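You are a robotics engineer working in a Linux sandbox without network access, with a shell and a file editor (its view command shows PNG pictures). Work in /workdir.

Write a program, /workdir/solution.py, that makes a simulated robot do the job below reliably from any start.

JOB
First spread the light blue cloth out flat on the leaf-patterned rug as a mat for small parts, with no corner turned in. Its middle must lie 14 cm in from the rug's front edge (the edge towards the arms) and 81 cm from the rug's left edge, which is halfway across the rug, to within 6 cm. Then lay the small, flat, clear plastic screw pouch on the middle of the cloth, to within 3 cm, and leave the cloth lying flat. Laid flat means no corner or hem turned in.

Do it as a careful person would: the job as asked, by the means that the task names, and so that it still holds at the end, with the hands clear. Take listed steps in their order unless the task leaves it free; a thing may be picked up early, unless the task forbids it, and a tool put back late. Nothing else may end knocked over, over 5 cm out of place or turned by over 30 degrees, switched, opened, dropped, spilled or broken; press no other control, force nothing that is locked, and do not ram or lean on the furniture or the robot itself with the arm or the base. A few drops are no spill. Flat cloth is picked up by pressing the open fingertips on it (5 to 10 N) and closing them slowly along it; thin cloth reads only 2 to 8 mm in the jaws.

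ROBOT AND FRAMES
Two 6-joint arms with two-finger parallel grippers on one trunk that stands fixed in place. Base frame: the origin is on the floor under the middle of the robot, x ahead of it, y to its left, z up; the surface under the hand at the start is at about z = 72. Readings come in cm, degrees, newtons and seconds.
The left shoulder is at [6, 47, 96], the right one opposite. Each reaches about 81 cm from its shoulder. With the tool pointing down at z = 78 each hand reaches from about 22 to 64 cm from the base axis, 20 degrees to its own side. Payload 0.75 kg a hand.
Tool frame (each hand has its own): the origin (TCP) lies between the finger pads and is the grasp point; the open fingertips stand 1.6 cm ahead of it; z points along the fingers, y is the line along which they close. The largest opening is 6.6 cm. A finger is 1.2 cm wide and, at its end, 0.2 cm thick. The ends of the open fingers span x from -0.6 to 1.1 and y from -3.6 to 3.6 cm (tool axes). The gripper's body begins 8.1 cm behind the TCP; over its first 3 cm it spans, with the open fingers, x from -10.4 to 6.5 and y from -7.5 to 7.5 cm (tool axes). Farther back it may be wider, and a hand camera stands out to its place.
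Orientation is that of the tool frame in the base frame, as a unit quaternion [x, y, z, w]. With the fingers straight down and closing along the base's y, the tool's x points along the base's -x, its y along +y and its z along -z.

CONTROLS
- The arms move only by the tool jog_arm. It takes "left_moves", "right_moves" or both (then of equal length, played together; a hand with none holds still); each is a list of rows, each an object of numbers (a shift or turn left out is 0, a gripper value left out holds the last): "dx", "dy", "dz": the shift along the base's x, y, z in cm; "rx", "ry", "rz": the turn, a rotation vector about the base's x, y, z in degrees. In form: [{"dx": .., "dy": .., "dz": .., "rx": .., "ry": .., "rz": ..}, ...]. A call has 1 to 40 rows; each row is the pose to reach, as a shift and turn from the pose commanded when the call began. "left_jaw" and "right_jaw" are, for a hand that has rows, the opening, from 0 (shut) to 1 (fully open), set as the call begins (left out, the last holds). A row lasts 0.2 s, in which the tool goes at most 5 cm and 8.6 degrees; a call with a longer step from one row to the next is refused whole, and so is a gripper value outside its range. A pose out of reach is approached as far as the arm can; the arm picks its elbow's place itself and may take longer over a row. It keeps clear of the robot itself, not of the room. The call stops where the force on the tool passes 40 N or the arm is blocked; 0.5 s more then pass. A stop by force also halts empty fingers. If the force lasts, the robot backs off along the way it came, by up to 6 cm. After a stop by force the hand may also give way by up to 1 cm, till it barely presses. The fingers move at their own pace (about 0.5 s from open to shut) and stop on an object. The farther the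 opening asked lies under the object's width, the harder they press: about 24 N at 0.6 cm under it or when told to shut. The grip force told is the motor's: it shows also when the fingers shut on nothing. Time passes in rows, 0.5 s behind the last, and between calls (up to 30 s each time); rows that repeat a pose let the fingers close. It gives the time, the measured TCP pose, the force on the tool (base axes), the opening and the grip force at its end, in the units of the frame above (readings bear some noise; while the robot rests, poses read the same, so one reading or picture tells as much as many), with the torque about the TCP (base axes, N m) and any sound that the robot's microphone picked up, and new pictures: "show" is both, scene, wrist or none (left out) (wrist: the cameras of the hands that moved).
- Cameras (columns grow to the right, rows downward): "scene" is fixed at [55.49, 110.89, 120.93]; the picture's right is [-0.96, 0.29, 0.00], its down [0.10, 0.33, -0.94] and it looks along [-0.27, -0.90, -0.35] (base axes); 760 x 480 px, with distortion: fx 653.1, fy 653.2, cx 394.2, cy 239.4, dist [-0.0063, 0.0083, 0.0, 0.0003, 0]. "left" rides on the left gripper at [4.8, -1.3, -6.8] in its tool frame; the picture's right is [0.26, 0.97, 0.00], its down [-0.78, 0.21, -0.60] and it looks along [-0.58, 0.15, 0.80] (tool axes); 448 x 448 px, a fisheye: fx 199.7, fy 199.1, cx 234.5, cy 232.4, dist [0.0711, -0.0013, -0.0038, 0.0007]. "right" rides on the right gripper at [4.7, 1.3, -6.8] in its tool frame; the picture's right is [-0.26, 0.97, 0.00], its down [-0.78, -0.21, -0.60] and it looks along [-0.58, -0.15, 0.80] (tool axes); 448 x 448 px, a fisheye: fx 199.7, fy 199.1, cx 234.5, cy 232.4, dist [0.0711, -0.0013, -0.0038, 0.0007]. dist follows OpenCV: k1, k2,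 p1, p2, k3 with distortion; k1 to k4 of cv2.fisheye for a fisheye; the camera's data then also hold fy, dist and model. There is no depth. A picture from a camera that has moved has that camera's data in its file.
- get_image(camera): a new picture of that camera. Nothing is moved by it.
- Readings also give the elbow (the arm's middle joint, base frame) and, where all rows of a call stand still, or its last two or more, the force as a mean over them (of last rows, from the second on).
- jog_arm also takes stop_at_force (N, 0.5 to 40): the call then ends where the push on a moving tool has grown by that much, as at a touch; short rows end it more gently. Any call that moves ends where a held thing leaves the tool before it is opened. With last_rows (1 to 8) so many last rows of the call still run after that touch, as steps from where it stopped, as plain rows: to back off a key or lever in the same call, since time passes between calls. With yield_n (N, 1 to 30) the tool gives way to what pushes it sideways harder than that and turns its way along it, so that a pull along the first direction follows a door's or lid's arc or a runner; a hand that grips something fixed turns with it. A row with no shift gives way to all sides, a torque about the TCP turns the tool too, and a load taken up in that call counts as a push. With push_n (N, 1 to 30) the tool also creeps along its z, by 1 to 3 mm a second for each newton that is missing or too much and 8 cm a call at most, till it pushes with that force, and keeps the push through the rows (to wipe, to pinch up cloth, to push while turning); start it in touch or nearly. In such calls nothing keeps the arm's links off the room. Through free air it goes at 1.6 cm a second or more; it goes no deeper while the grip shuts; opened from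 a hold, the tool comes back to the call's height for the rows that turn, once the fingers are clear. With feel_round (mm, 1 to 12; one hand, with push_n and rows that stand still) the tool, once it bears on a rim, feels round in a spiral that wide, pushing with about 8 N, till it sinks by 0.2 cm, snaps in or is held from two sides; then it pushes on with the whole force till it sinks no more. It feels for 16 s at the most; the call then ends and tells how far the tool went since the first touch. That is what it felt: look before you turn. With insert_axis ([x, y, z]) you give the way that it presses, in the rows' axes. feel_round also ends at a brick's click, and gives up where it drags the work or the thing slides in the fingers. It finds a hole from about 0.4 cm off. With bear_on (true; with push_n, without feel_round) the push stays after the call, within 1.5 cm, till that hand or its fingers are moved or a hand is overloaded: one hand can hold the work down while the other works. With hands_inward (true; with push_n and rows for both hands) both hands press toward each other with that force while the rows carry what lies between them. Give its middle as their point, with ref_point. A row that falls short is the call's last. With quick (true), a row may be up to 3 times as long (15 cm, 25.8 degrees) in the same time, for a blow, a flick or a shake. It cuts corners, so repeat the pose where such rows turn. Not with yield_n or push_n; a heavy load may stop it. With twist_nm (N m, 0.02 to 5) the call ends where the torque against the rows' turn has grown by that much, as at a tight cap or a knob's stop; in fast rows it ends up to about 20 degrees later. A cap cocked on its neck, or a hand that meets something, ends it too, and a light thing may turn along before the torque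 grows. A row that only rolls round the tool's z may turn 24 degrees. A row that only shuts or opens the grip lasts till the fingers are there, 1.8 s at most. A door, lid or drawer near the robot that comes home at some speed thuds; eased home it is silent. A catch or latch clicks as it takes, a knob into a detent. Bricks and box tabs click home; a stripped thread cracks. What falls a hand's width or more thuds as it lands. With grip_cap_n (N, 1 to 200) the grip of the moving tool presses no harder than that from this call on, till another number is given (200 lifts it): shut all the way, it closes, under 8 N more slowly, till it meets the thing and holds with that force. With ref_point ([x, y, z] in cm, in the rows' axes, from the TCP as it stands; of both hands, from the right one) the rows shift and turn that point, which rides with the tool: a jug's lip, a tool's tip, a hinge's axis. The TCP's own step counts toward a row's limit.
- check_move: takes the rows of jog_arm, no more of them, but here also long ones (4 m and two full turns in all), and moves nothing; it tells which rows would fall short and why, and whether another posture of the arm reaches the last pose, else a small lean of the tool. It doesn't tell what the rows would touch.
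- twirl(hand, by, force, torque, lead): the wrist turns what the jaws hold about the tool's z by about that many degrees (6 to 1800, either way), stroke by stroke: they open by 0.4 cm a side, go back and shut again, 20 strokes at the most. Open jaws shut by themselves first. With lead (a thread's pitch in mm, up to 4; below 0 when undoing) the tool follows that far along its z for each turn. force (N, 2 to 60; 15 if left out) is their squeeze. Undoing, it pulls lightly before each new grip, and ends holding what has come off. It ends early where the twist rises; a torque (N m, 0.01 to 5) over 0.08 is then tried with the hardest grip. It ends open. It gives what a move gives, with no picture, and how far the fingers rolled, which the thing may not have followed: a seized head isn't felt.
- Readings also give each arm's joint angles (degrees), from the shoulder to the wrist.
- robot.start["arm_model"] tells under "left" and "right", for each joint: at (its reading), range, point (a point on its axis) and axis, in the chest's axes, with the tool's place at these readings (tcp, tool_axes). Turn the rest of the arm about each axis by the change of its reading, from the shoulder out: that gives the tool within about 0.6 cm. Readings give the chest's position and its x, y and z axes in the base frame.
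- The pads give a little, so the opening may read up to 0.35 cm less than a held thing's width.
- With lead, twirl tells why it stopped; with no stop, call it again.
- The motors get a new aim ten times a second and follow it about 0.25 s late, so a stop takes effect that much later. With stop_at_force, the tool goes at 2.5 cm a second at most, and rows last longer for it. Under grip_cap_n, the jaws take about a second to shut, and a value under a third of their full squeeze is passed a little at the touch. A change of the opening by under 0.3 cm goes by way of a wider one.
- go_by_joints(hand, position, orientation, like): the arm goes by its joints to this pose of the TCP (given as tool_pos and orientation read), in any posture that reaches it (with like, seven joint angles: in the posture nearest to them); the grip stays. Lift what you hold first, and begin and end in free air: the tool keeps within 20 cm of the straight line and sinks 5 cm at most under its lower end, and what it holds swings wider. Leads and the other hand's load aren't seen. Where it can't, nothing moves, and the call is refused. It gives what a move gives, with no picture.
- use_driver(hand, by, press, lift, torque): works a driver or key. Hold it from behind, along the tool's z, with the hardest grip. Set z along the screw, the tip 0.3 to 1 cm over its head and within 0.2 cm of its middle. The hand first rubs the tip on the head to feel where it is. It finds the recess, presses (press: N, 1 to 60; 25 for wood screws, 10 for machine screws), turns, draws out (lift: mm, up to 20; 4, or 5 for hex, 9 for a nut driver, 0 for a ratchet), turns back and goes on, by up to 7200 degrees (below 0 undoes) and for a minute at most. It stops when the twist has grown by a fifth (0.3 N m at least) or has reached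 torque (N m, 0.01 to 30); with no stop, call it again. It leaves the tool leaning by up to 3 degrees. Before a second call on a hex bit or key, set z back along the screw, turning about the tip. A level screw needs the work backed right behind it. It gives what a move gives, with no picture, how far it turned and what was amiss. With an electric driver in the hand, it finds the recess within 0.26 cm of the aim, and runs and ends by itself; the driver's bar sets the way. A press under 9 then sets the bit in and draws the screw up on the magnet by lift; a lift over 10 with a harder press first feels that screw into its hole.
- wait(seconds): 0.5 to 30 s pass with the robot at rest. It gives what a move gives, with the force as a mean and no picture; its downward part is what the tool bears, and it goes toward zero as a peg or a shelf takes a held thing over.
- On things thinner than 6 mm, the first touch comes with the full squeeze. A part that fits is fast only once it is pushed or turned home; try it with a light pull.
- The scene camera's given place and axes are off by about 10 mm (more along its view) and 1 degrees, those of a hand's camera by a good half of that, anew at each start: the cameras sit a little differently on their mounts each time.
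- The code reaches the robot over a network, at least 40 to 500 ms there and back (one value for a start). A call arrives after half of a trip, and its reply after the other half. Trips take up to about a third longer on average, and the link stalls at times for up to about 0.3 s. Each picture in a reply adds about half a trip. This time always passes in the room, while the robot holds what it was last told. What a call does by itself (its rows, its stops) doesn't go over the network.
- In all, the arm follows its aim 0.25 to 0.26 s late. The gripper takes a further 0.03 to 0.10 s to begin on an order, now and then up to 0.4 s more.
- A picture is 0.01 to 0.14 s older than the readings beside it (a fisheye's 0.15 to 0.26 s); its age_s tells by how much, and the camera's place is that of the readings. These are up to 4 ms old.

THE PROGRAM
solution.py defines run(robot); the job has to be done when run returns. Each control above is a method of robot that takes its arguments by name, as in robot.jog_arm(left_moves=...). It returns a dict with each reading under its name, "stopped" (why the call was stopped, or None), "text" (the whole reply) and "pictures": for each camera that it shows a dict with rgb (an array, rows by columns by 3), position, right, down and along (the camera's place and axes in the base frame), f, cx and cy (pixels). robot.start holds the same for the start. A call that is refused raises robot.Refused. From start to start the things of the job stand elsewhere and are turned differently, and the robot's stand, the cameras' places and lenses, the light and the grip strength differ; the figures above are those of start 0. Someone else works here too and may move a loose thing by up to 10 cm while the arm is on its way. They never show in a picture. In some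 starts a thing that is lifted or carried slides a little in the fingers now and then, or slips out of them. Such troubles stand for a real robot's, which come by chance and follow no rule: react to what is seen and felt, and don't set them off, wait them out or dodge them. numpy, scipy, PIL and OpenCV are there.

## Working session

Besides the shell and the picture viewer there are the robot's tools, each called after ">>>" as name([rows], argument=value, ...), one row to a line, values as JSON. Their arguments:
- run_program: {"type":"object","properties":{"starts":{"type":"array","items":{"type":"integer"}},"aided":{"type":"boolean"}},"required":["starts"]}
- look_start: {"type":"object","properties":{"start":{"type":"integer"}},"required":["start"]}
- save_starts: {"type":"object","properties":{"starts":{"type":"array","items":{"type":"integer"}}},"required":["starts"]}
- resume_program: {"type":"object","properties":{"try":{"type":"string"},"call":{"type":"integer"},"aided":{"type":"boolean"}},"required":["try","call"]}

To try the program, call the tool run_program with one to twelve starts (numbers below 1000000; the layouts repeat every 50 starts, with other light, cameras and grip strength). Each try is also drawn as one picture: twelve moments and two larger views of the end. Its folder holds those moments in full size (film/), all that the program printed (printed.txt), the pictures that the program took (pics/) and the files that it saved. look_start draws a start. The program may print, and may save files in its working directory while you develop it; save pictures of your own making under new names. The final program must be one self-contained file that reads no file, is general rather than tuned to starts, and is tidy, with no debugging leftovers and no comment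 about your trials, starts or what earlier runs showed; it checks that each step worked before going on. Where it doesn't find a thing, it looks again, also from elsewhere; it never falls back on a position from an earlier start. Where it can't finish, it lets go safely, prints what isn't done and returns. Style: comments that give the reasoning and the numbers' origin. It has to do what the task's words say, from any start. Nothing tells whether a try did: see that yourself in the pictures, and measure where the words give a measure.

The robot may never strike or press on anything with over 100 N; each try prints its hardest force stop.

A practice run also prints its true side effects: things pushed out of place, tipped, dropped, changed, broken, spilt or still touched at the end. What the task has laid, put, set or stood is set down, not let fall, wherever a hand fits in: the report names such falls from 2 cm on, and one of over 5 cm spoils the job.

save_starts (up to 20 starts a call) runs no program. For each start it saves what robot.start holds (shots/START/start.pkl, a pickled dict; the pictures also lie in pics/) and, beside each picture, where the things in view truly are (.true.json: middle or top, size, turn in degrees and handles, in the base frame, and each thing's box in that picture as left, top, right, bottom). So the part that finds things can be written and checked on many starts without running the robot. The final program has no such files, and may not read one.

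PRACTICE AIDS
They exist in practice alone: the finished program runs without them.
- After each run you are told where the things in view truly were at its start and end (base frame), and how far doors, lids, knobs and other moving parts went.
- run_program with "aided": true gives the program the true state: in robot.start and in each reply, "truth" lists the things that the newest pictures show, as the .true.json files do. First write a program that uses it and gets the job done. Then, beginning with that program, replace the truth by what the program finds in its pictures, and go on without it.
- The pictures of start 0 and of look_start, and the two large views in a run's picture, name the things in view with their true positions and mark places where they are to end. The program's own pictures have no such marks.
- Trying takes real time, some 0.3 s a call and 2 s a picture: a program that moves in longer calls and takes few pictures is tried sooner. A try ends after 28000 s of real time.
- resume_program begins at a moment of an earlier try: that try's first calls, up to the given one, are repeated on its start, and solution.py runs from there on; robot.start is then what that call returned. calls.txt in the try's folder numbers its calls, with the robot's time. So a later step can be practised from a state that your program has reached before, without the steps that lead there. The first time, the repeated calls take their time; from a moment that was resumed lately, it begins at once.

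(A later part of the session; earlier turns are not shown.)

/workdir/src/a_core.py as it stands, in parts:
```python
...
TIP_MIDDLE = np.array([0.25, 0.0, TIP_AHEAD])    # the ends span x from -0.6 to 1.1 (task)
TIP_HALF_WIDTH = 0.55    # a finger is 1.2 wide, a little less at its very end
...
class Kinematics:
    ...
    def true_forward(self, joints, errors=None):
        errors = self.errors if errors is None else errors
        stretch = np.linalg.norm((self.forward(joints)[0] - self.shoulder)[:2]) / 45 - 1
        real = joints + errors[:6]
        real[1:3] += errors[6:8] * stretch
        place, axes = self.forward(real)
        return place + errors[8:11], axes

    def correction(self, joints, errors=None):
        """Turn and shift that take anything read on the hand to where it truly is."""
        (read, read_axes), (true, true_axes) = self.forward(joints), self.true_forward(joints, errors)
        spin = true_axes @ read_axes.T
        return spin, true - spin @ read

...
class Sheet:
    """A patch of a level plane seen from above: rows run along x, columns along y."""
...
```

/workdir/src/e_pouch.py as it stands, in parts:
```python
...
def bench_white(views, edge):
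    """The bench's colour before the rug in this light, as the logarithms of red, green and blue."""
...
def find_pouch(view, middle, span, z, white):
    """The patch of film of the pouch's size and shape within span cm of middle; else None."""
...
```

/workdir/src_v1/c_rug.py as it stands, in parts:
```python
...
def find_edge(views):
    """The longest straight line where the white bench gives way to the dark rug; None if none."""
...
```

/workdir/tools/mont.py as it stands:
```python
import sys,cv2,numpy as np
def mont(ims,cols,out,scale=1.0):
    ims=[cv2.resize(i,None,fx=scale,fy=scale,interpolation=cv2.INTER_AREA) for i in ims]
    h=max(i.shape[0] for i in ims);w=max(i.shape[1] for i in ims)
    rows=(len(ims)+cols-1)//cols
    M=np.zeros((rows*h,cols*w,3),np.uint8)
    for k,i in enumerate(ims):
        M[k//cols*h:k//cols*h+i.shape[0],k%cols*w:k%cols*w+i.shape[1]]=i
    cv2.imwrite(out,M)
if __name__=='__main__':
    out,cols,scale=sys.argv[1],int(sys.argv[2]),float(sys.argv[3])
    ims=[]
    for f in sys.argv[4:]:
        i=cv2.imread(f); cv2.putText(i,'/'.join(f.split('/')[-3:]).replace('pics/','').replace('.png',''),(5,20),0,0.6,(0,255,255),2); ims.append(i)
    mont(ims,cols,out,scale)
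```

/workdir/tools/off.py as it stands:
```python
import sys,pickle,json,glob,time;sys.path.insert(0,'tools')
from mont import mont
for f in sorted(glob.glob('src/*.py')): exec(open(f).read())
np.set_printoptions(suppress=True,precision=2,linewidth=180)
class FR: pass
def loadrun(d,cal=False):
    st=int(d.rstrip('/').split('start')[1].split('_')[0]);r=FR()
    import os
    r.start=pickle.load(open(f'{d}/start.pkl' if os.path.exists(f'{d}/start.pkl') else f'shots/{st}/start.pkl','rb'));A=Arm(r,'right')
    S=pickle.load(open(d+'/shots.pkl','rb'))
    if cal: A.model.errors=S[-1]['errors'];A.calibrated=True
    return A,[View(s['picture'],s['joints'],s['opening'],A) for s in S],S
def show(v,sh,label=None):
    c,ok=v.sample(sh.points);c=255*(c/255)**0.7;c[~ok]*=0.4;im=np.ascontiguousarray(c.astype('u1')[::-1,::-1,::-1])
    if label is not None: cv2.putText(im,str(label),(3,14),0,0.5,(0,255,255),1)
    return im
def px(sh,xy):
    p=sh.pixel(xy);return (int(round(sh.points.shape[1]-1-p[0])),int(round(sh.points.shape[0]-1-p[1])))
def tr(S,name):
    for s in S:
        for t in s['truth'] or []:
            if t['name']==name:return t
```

```bash
cd /workdir && F='s/ +/ /g; s/\[ /[/g; s/ \]/]/g; s/tips=//'; grep -v 'shot' runs/015_start12/log.txt | sed -E "$F" | cut -c1-170 | head -90
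```

```text
 t=111 n=3 [58.83 -39.92 85.88] low=85.68 lean=21 roll=-0.3 yaw=0 lag=[-0.41 0.02 -2.48] F=[18.7 4. -3.4] w=6.59 {'jaw': 6.6} 
SEEN True [62.15 -40.04] 191.9 [14.12 14.36 10.9 14.53]
C before (20.7,-44.1,0.5) (14.1,-31.6,0.8) (3.4,-33.5,0.5) (6.5,-47.8,0.6) top 1.7 sides [14.5 14.3 10.8 14.7]
 t=115 n=11 [58.05 -46.57 75.09] low=75.09 lean=1 roll=-0.1 yaw=0 lag=[-0.34 -0.07 -0.4] F=[-1.9 -0.1 5.9] w=0.0 {'jaw': 0.0} 
 t=116 n=2 [58.17 -46.54 74.77] low=74.77 lean=1 roll=-0.1 yaw=0 lag=[-0.57 -0.12 -0.72] F=[-20.9 -1. 2.9] w=0.0 
 t=118 n=4 [58.15 -46.54 73.46] low=73.45 lean=1 roll=-0.1 yaw=0 lag=[-0.58 -0.12 -0.57] F=[-13.5 -0.2 5.1] w=0.0 
 t=119 n=2 [58.11 -46.53 73.04] low=73.03 lean=1 roll=-0.2 yaw=0 lag=[-0.62 -0.11 -0.63] F=[-18.6 -0.4 5.5] w=0.0 
 t=120 n=2 [58.18 -46.53 72.77] low=72.75 lean=1 roll=-0.1 yaw=0 lag=[-0.55 -0.11 -0.54] F=[-18.4 -0.9 6.4] w=0.0 
 t=122 n=2 [58.31 -46.51 72.58] low=72.57 lean=1 roll=-0.1 yaw=0 lag=[-0.42 -0.09 -0.37] F=[-19.1 -1.5 6.9] w=0.0 
 t=123 n=2 [58.44 -46.5 72.56] low=72.55 lean=1 roll=-0.1 yaw=0 lag=[-0.31 -0.08 -0.03] F=[-16. 0. 10.5] w=0.0 
 t=125 n=6 [57.64 -47.1 72.56] low=72.56 lean=0 roll=0.2 yaw=1 lag=[0.3 0.73 -0.03] F=[21.6 3.8 5.8] w=0.0 
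C 0 (20.1,-44.7,0.7) (13.5,-31.9,1.3) (2.7,-34.1,0.5) (6.0,-48.3,0.5) top 1.6 sides [14.5 14.6 11.1 14.7]
 t=127 n=6 [56.26 -48.39 72.53] low=72.53 lean=0 roll=0.3 yaw=1 lag=[0.34 0.85 -0.06] F=[20.5 4.7 5.5] w=0.0 
C 1 (18.7,-45.9,0.6) (12.6,-33.3,1.6) (1.2,-35.4,0.5) (4.6,-49.6,0.5) top 2.5 sides [14.5 14.2 11.5 14.7]
 t=130 n=6 [54.87 -49.8 72.52] low=72.52 lean=0 roll=0.3 yaw=1 lag=[0.36 0.86 -0.07] F=[20. 3.2 4.8] w=0.0 
C 2 (17.3,-47.3,0.7) (11.8,-34.2,0.5) (-0.3,-36.9,0.5) (3.1,-51.1,0.5) top 2.5 sides [14.5 14.4 12.3 14.7]
 t=132 n=6 [53.42 -51.29 72.52] low=72.51 lean=0 roll=0.3 yaw=1 lag=[0.34 0.79 -0.07] F=[18.9 3.5 6.] w=0.0 
C 3 (15.8,-49.0,0.7) (12.7,-35.1,0.6) (-1.8,-38.4,0.4) (1.7,-52.6,0.5) top 1.1 sides [14.5 14.3 14.8 14.7]
 t=136 n=9 [53.52 -51.97 73.5] low=73.49 lean=1 roll=0.0 yaw=1 lag=[-0.95 0.24 -2.35] F=[6.8 -0.3 -9.3] w=0.0 
 t=137 n=3 [53.89 -52.02 74.38] low=74.37 lean=2 roll=-0.2 yaw=1 lag=[-0.94 0.23 -2.37] F=[5.6 1. -8.8] w=0.0 
 t=138 n=3 [52.83 -51.93 77.97] low=77.96 lean=1 roll=0.2 yaw=1 lag=[-0.97 0.08 -2.42] F=[-0.7 -0.4 -9.1] w=0.0 
 t=141 n=7 [58.48 -40.07 85.39] low=85.20 lean=20 roll=-0.5 yaw=-0 lag=[-0.74 -0.12 -2.96] F=[1.7 -0.1 -6.7] w=6.6 {'jaw': 6.6} 
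 t=143 n=4 [59.21 -44.65 87.74] low=87.67 lean=7 roll=-0.0 yaw=0 lag=[-0.23 0.03 -0.66] F=[-20.8 -0.1 -1.4] w=6.6 {'jaw': 6.6} 
SEEN True [57.78 -44.72] 219.6 [14.33 14.36 14.31 14.46]
C end (15.6,-49.4,0.7) (12.3,-35.5,0.6) (-2.1,-39.0,0.1) (1.4,-53.1,0.6) top 1.1 sides [14.6 14.4 14.7 14.6]
 t=147 n=11 [61.86 -37.66 75.24] low=74.97 lean=29 roll=-0.0 yaw=10 lag=[-0.01 -0.09 -0.25] F=[1.4 -0.4 6.1] w=0.0 {'jaw': 0.0} 
 t=149 n=5 [61.71 -37.64 73.46] low=73.20 lean=29 roll=-0.0 yaw=10 lag=[-0.16 -0.09 -0.36] F=[1.5 0.4 5.7] w=0.0 
 t=150 n=2 [61.59 -37.62 72.96] low=72.70 lean=29 roll=0.0 yaw=10 lag=[-0.26 -0.07 -0.46] F=[-4.5 -1.1 6.6] w=0.0 
 t=152 n=2 [61.72 -37.62 72.85] low=72.58 lean=29 roll=-0.0 yaw=10 lag=[-0.15 -0.07 -0.18] F=[-4.1 -1.4 8.9] w=0.0 
 t=154 n=6 [63.04 -36.47 72.86] low=72.59 lean=30 roll=-0.1 yaw=9 lag=[-0.24 -0.35 -0.17] F=[-16. -4.4 8.9] w=0.0 {'push_n': 3.0} 
C 0 (16.2,-48.6,0.7) (13.9,-34.5,0.6) (-0.7,-36.9,0.5) (1.8,-51.4,0.6) top 1.2 sides [14.6 14.4 14.7 14.8]
 t=156 n=6 [64.45 -35.08 72.86] low=72.58 lean=30 roll=-0.1 yaw=9 lag=[-0.24 -0.37 -0.01] F=[-17.2 -6.4 9.2] w=0.0 {'push_n': 3.0} 
C 1 (17.0,-47.4,0.7) (15.4,-33.2,0.6) (0.8,-35.0,0.5) (2.6,-49.5,0.6) top 1.2 sides [14.6 14.4 14.7 14.7]
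 t=159 n=7 [65.91 -33.68 72.86] low=72.59 lean=29 roll=-0.0 yaw=9 lag=[-0.21 -0.39 0.] F=[-17. -5.4 7.6] w=0.0 {'push_n': 3.0} 
C 2 (18.1,-46.2,0.7) (16.9,-31.9,0.6) (2.3,-33.1,0.5) (3.5,-47.7,0.6) top 1.2 sides [14.6 14.4 14.6 14.7]
 t=161 n=6 [67.32 -32.3 72.86] low=72.59 lean=29 roll=-0.1 yaw=9 lag=[-0.21 -0.41 0.] F=[-19.2 -6.9 9.2] w=0.0 {'push_n': 3.0} 
C 3 (19.1,-44.9,0.7) (18.5,-30.5,0.6) (3.8,-31.3,0.5) (4.6,-46.0,0.6) top 1.2 sides [14.5 14.4 14.7 14.8]
 t=165 n=11 [67.81 -31.9 74.28] low=74.00 lean=31 roll=0.1 yaw=10 lag=[-1.16 -0.39 -3.32] F=[20.4 5.1 -8.1] w=0.0 
 t=166 n=2 [67.79 -31.88 74.45] low=74.17 lean=31 roll=0.1 yaw=9 lag=[-1.28 -0.39 -3.54] F=[6.7 0.7 -9.] w=0.0 
 t=168 n=7 [59.14 -32.36 77.9] low=77.65 lean=28 roll=-0.3 yaw=9 lag=[-0.6 -0.2 -2.45] F=[17.4 4.4 -7.9] w=0.0 
 t=170 n=6 [58.41 -39.71 85.63] low=85.43 lean=21 roll=-0.5 yaw=-0 lag=[-0.82 0.22 -2.73] F=[0. 2.2 -9.6] w=6.58 {'jaw': 6.6} 
SEEN True [62.25 -38.59] 219.6 [14.55 14.17 14.52 14.57]
C end (19.2,-44.6,0.7) (18.4,-30.3,0.6) (3.7,-31.3,0.5) (4.7,-45.9,0.6) top 1.2 sides [14.6 14.4 14.7 14.7]
 t=175 n=12 [68.05 -43.71 74.84] low=74.51 lean=37 roll=-0.2 yaw=3 lag=[-0.64 0.15 -0.63] F=[-14.5 -0.4 7.2] w=0.0 {'jaw': 0.0} 
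 t=176 n=3 [68.78 -43.9 74.84] low=74.51 lean=37 roll=-0.2 yaw=3 lag=[-0.58 0.12 -0.64] F=[-19.6 -0.3 5.5] w=0.0 
 t=178 n=4 [68.69 -43.91 73.67] low=73.34 lean=37 roll=-0.1 yaw=3 lag=[-0.66 0.11 -0.6] F=[-16.9 -0.6 6.5] w=0.0 
 t=179 n=2 [68.72 -43.91 73.27] low=72.94 lean=37 roll=-0.2 yaw=3 lag=[-0.63 0.11 -0.6] F=[-15.3 -0.6 7.7] w=0.0 
 t=180 n=2 [68.77 -43.93 72.92] low=72.59 lean=37 roll=-0.1 yaw=3 lag=[-0.59 0.08 -0.56] F=[-16.3 -0.3 8.2] w=0.0 
 t=181 n=2 [68.97 -43.93 72.91] low=72.58 lean=37 roll=-0.2 yaw=3 lag=[-0.39 0.08 -0.17] F=[-15.8 -1.4 9.1] w=0.0 
 t=182 n=2 [69.22 -43.93 72.89] low=72.56 lean=38 roll=-0.2 yaw=3 lag=[-0.15 0.08 0.2] F=[-17.8 -1.3 12.4] w=0.0 
 t=185 n=7 [70.83 -44.78 72.88] low=72.55 lean=38 roll=-0.3 yaw=3 lag=[-0.1 0.53 0.19] F=[-21.3 2.6 11.7] w=0.0 
C 0 (21.3,-45.4,0.8) (19.5,-31.0,0.6) (4.8,-32.9,0.5) (6.8,-47.4,0.6) top 1.2 sides [14.6 14.6 14.7 14.7]
 t=189 n=13 [71.29 -45.23 74.42] low=74.08 lean=39 roll=-0.3 yaw=3 lag=[-1.27 0.04 -3.63] F=[6.7 -0.8 -9.5] w=0.0 
 t=190 n=2 [71.47 -45.17 74.88] low=74.53 lean=40 roll=0.0 yaw=3 lag=[-1.18 0.1 -3.49] F=[17.3 1. -10.] w=0.0 
 t=192 n=7 [62.68 -45.38 78.08] low=77.75 lean=37 roll=0.1 yaw=3 lag=[-0.74 0.04 -2.27] F=[17.1 0.6 -8.9] w=0.0 
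 t=194 n=6 [58.67 -39.88 85.81] low=85.62 lean=21 roll=-0.5 yaw=-0 lag=[-0.57 0.06 -2.55] F=[-0.6 -1. -9.1] w=6.59 {'jaw': 6.6} 
 t=197 n=3 [58.75 -39.84 85.95] low=85.76 lean=21 roll=-0.6 yaw=-0 lag=[-0.48 0.07 -2.41] F=[4.5 -0.3 -7.8] w=6.59 {'jaw': 6.6} 
 t=199 n=3 [59.05 -39.58 88.05] low=87.90 lean=16 roll=-0.0 yaw=-0 lag=[-0.24 0.24 -0.34] F=[-18.6 -1.8 -1.6] w=6.59 {'jaw': 6.6} 
SEEN True [63.94 -39.75] 220.6 [14.5 14.37 14.48 14.57]
C end (21.3,-45.5,0.7) (19.6,-31.2,0.6) (4.9,-32.9,0.5) (6.8,-47.4,0.6) top 1.1 sides [14.6 14.5 14.7 14.7]
 t=202 n=9 [35.76 -46.84 87.11] low=87.10 lean=1 roll=0.2 yaw=0 lag=[-0.19 0.15 -0.88] F=[13.6 1.2 -5.4] w=6.59 
 t=204 n=5 [29.63 -46.83 78.23] low=78.00 lean=25 roll=0.0 yaw=0 lag=[-0.35 0.17 0.23] F=[-9.6 0. 3.8] w=6.59 
```

```bash
cd /workdir && cat > tools/t26.py <<'E'
exec(open('tools/off.py').read())
ims=[]
for d in sys.argv[1:]:
    A,V,S=loadrun(d,True); E=find_edge(V[:9]); W=bench_white(V[:9],E); out=[]
    for k in range(16,len(S)):
        if 4.3<S[k]['opening']<5.2:
            p,ax=A.model.true_forward(S[k]['joints']); 
            spin,shift=A.model.correction(S[k]['joints']); cam=V[k]; ra=cam.read_axes@A.camera_axes.T; rp=cam.read_place-ra@A.camera_place
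            tips=spin@(rp+ra@TIP_MIDDLE)+shift; ax=spin@ra; low=tips[2]-TIP_HALF_WIDTH*abs(ax[2,0])
            q=find_pouch(V[k],tips[:2],10,low,W)
            out.append(f"{k}:"+('MISS' if q is None else f'{(q.middle-tips[:2]).round(1)}/{q.misfit:.1f}'))
            if len(ims)<24 and k%2: ims.append(show(V[k],Sheet(tips[:2]-6,tips[:2]+6,low+0.25,0.06),f'{d[9:]}:{k}')[:200,:200])
    print(d,' '.join(out))
while len(ims)%8: ims.append(ims[0]*0)
cv2.imwrite('view/p.png',np.vstack([np.hstack(ims[i:i+8]) for i in range(0,len(ims),8)]))
E
python3 tools/t26.py runs/013_start26 runs/013_start3 runs/010_start5 runs/013_start19
```

```text
runs/013_start26 21:[ 0.2 -0.1]/0.3 22:[ 0.2 -0. ]/0.3 23:[ 0.2 -0.1]/0.3 24:[ 0.1 -0. ]/0.6 27:[ 0.4 -0.1]/0.7 28:[ 0.4 -0. ]/0.5 29:[0.4 0. ]/0.6 30:[0.4 0. ]/0.6 33:[ 0.5 -0. ]/1.5 34:MISS 35:[0.4 0. ]/1.5 38:[0.5 0. ]/1.1 39:[0.5 0. ]/1.1 40:[0.5 0. ]/1.2
runs/013_start3 23:[-0.1  0.3]/0.1 24:[-0.2  0.2]/0.3 25:[-0.3  0.1]/0.3 26:[-0.4  0.1]/0.4 29:[-0.2  0. ]/0.3 30:[-0.1  0. ]/0.4 31:[-0.2 -0. ]/0.5 32:[-0.1 -0. ]/0.5 35:[ 0.2 -0.1]/1.2 36:[ 0.1 -0. ]/1.0 37:[0.  0.1]/1.4 40:[-0. -0.]/0.5 41:[ 0. -0.]/0.9 42:[0. 0.]/0.9
runs/010_start5 24:[-0.1  0.5]/0.5 25:[-0.4  0.4]/0.7 26:[-0.5  0.3]/0.6 27:[-0.5  0. ]/0.3 28:[-0.5 -0.1]/0.7 29:[-0.6 -0.1]/1.3
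runs/013_start19 19:[ 0.1 -0. ]/0.4 20:[ 0.1 -0. ]/0.3 21:[ 0.2 -0. ]/0.6 24:[ 0.1 -0. ]/0.4 25:[ 0.1 -0. ]/0.6 26:[0.1 0. ]/0.8 29:[ 0. -0.]/0.3 30:[ 0.1 -0. ]/0.8 31:[0.1 0. ]/0.7 32:[ 0.2 -0. ]/0.6 35:[0.3 0. ]/1.3 36:MISS 37:[ 0.1 -0. ]/1.2 40:[0.2 0. ]/1.3 41:[ 0.2 -0. ]/1.4 42:MISS
```

View /workdir/view/p.png

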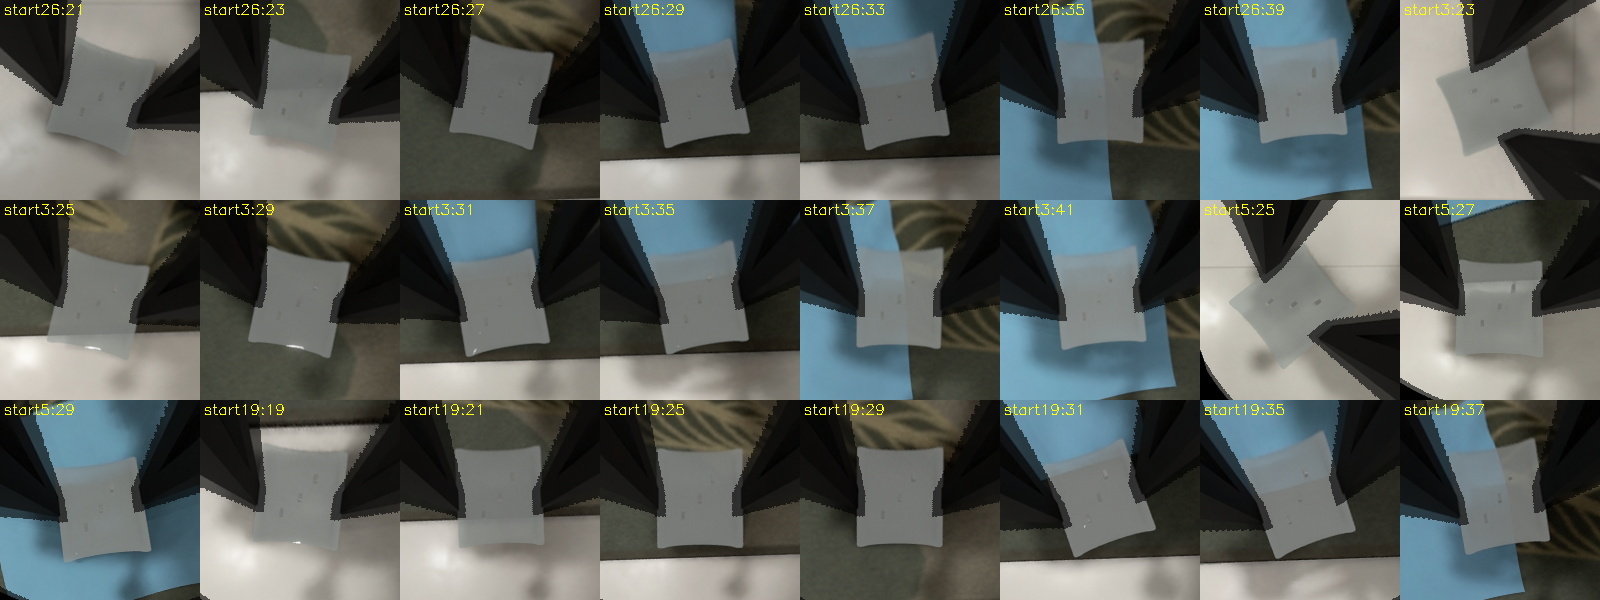

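```bash
cd /workdir && python3 - <<'E'
import re,glob,numpy as np
for d in sorted(glob.glob('runs/013_*'))[:4]+['runs/010_start5','runs/010_start24']:
    prev=None;out=[]
    for l in open(d+'/log.txt'):
        m=re.search(r'n=(\d+) tips=\[(.*?)\] low=(\S+) lean=(\d+).*lag=\[(.*?)\].* w=(\S+)',l)
        if not m: continue
        p=np.array(m.group(2).split(),float); lag=np.array(m.group(5).split(),float); r=np.hypot(p[0]-6,p[1]+47); lean=int(m.group(4))
        if prev is not None and 4.3<float(m.group(6))<5 and np.linalg.norm(p[:2]-prev[0][:2])>3: out.append(f'r{r:.0f}{r-prev[1]:+.0f} L{lean}:{lag[2]:.1f}')
        prev=(p,r)
    print(d,' | '.join(out))
E
```

```text
runs/013_start12 r46+6 L1:0.1 | r53+7 L0:-0.3 | r50-3 L2:-1.9 | r48-2 L2:-1.8 | r47-1 L2:-1.8 | r52+3 L5:-0.2 | r56+4 L4:-0.3 | r55+1 L5:-0.3 | r56+1 L5:-0.2
runs/013_start13 r47+1 L1:0.2 | r50+2 L1:0.2 | r56+3 L1:0.0 | r55-2 L2:-1.8 | r54-1 L2:-1.8 | r54-0 L2:-1.9 | r57+2 L10:0.0 | r60+3 L9:-0.0 | r61+0 L10:-0.1 | r62+1 L10:-0.1
runs/013_start19 r42+1 L1:-0.4 | r45+2 L1:0.4 | r51+3 L1:0.1 | r50-2 L2:-1.9 | r49-1 L2:-1.7 | r49-0 L2:-1.7 | r54+3 L10:0.0 | r58+4 L10:-0.1 | r58-0 L9:-0.4 | r59+0 L9:-0.1
runs/013_start26 r31+7 L0:0.1 | r39+8 L1:-0.0 | r47+8 L1:-0.2 | r44-3 L2:-1.7 | r43-2 L2:-1.5 | r42-1 L2:-1.4 | r47+3 L10:-0.1 | r51+4 L9:-0.3 | r51-1 L8:-1.2 | r51+0 L9:-0.9
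runs/010_start5 r27+6 L5:-0.0 | r34+7 L4:-0.1 | r41+7 L4:-0.2 | r48+7 L4:-0.4 | r55+7 L4:-0.7
runs/010_start24 r29+7 L4:-0.0 | r36+8 L4:-0.0 | r44+7 L4:-0.2 | r52+8 L4:-0.5
```

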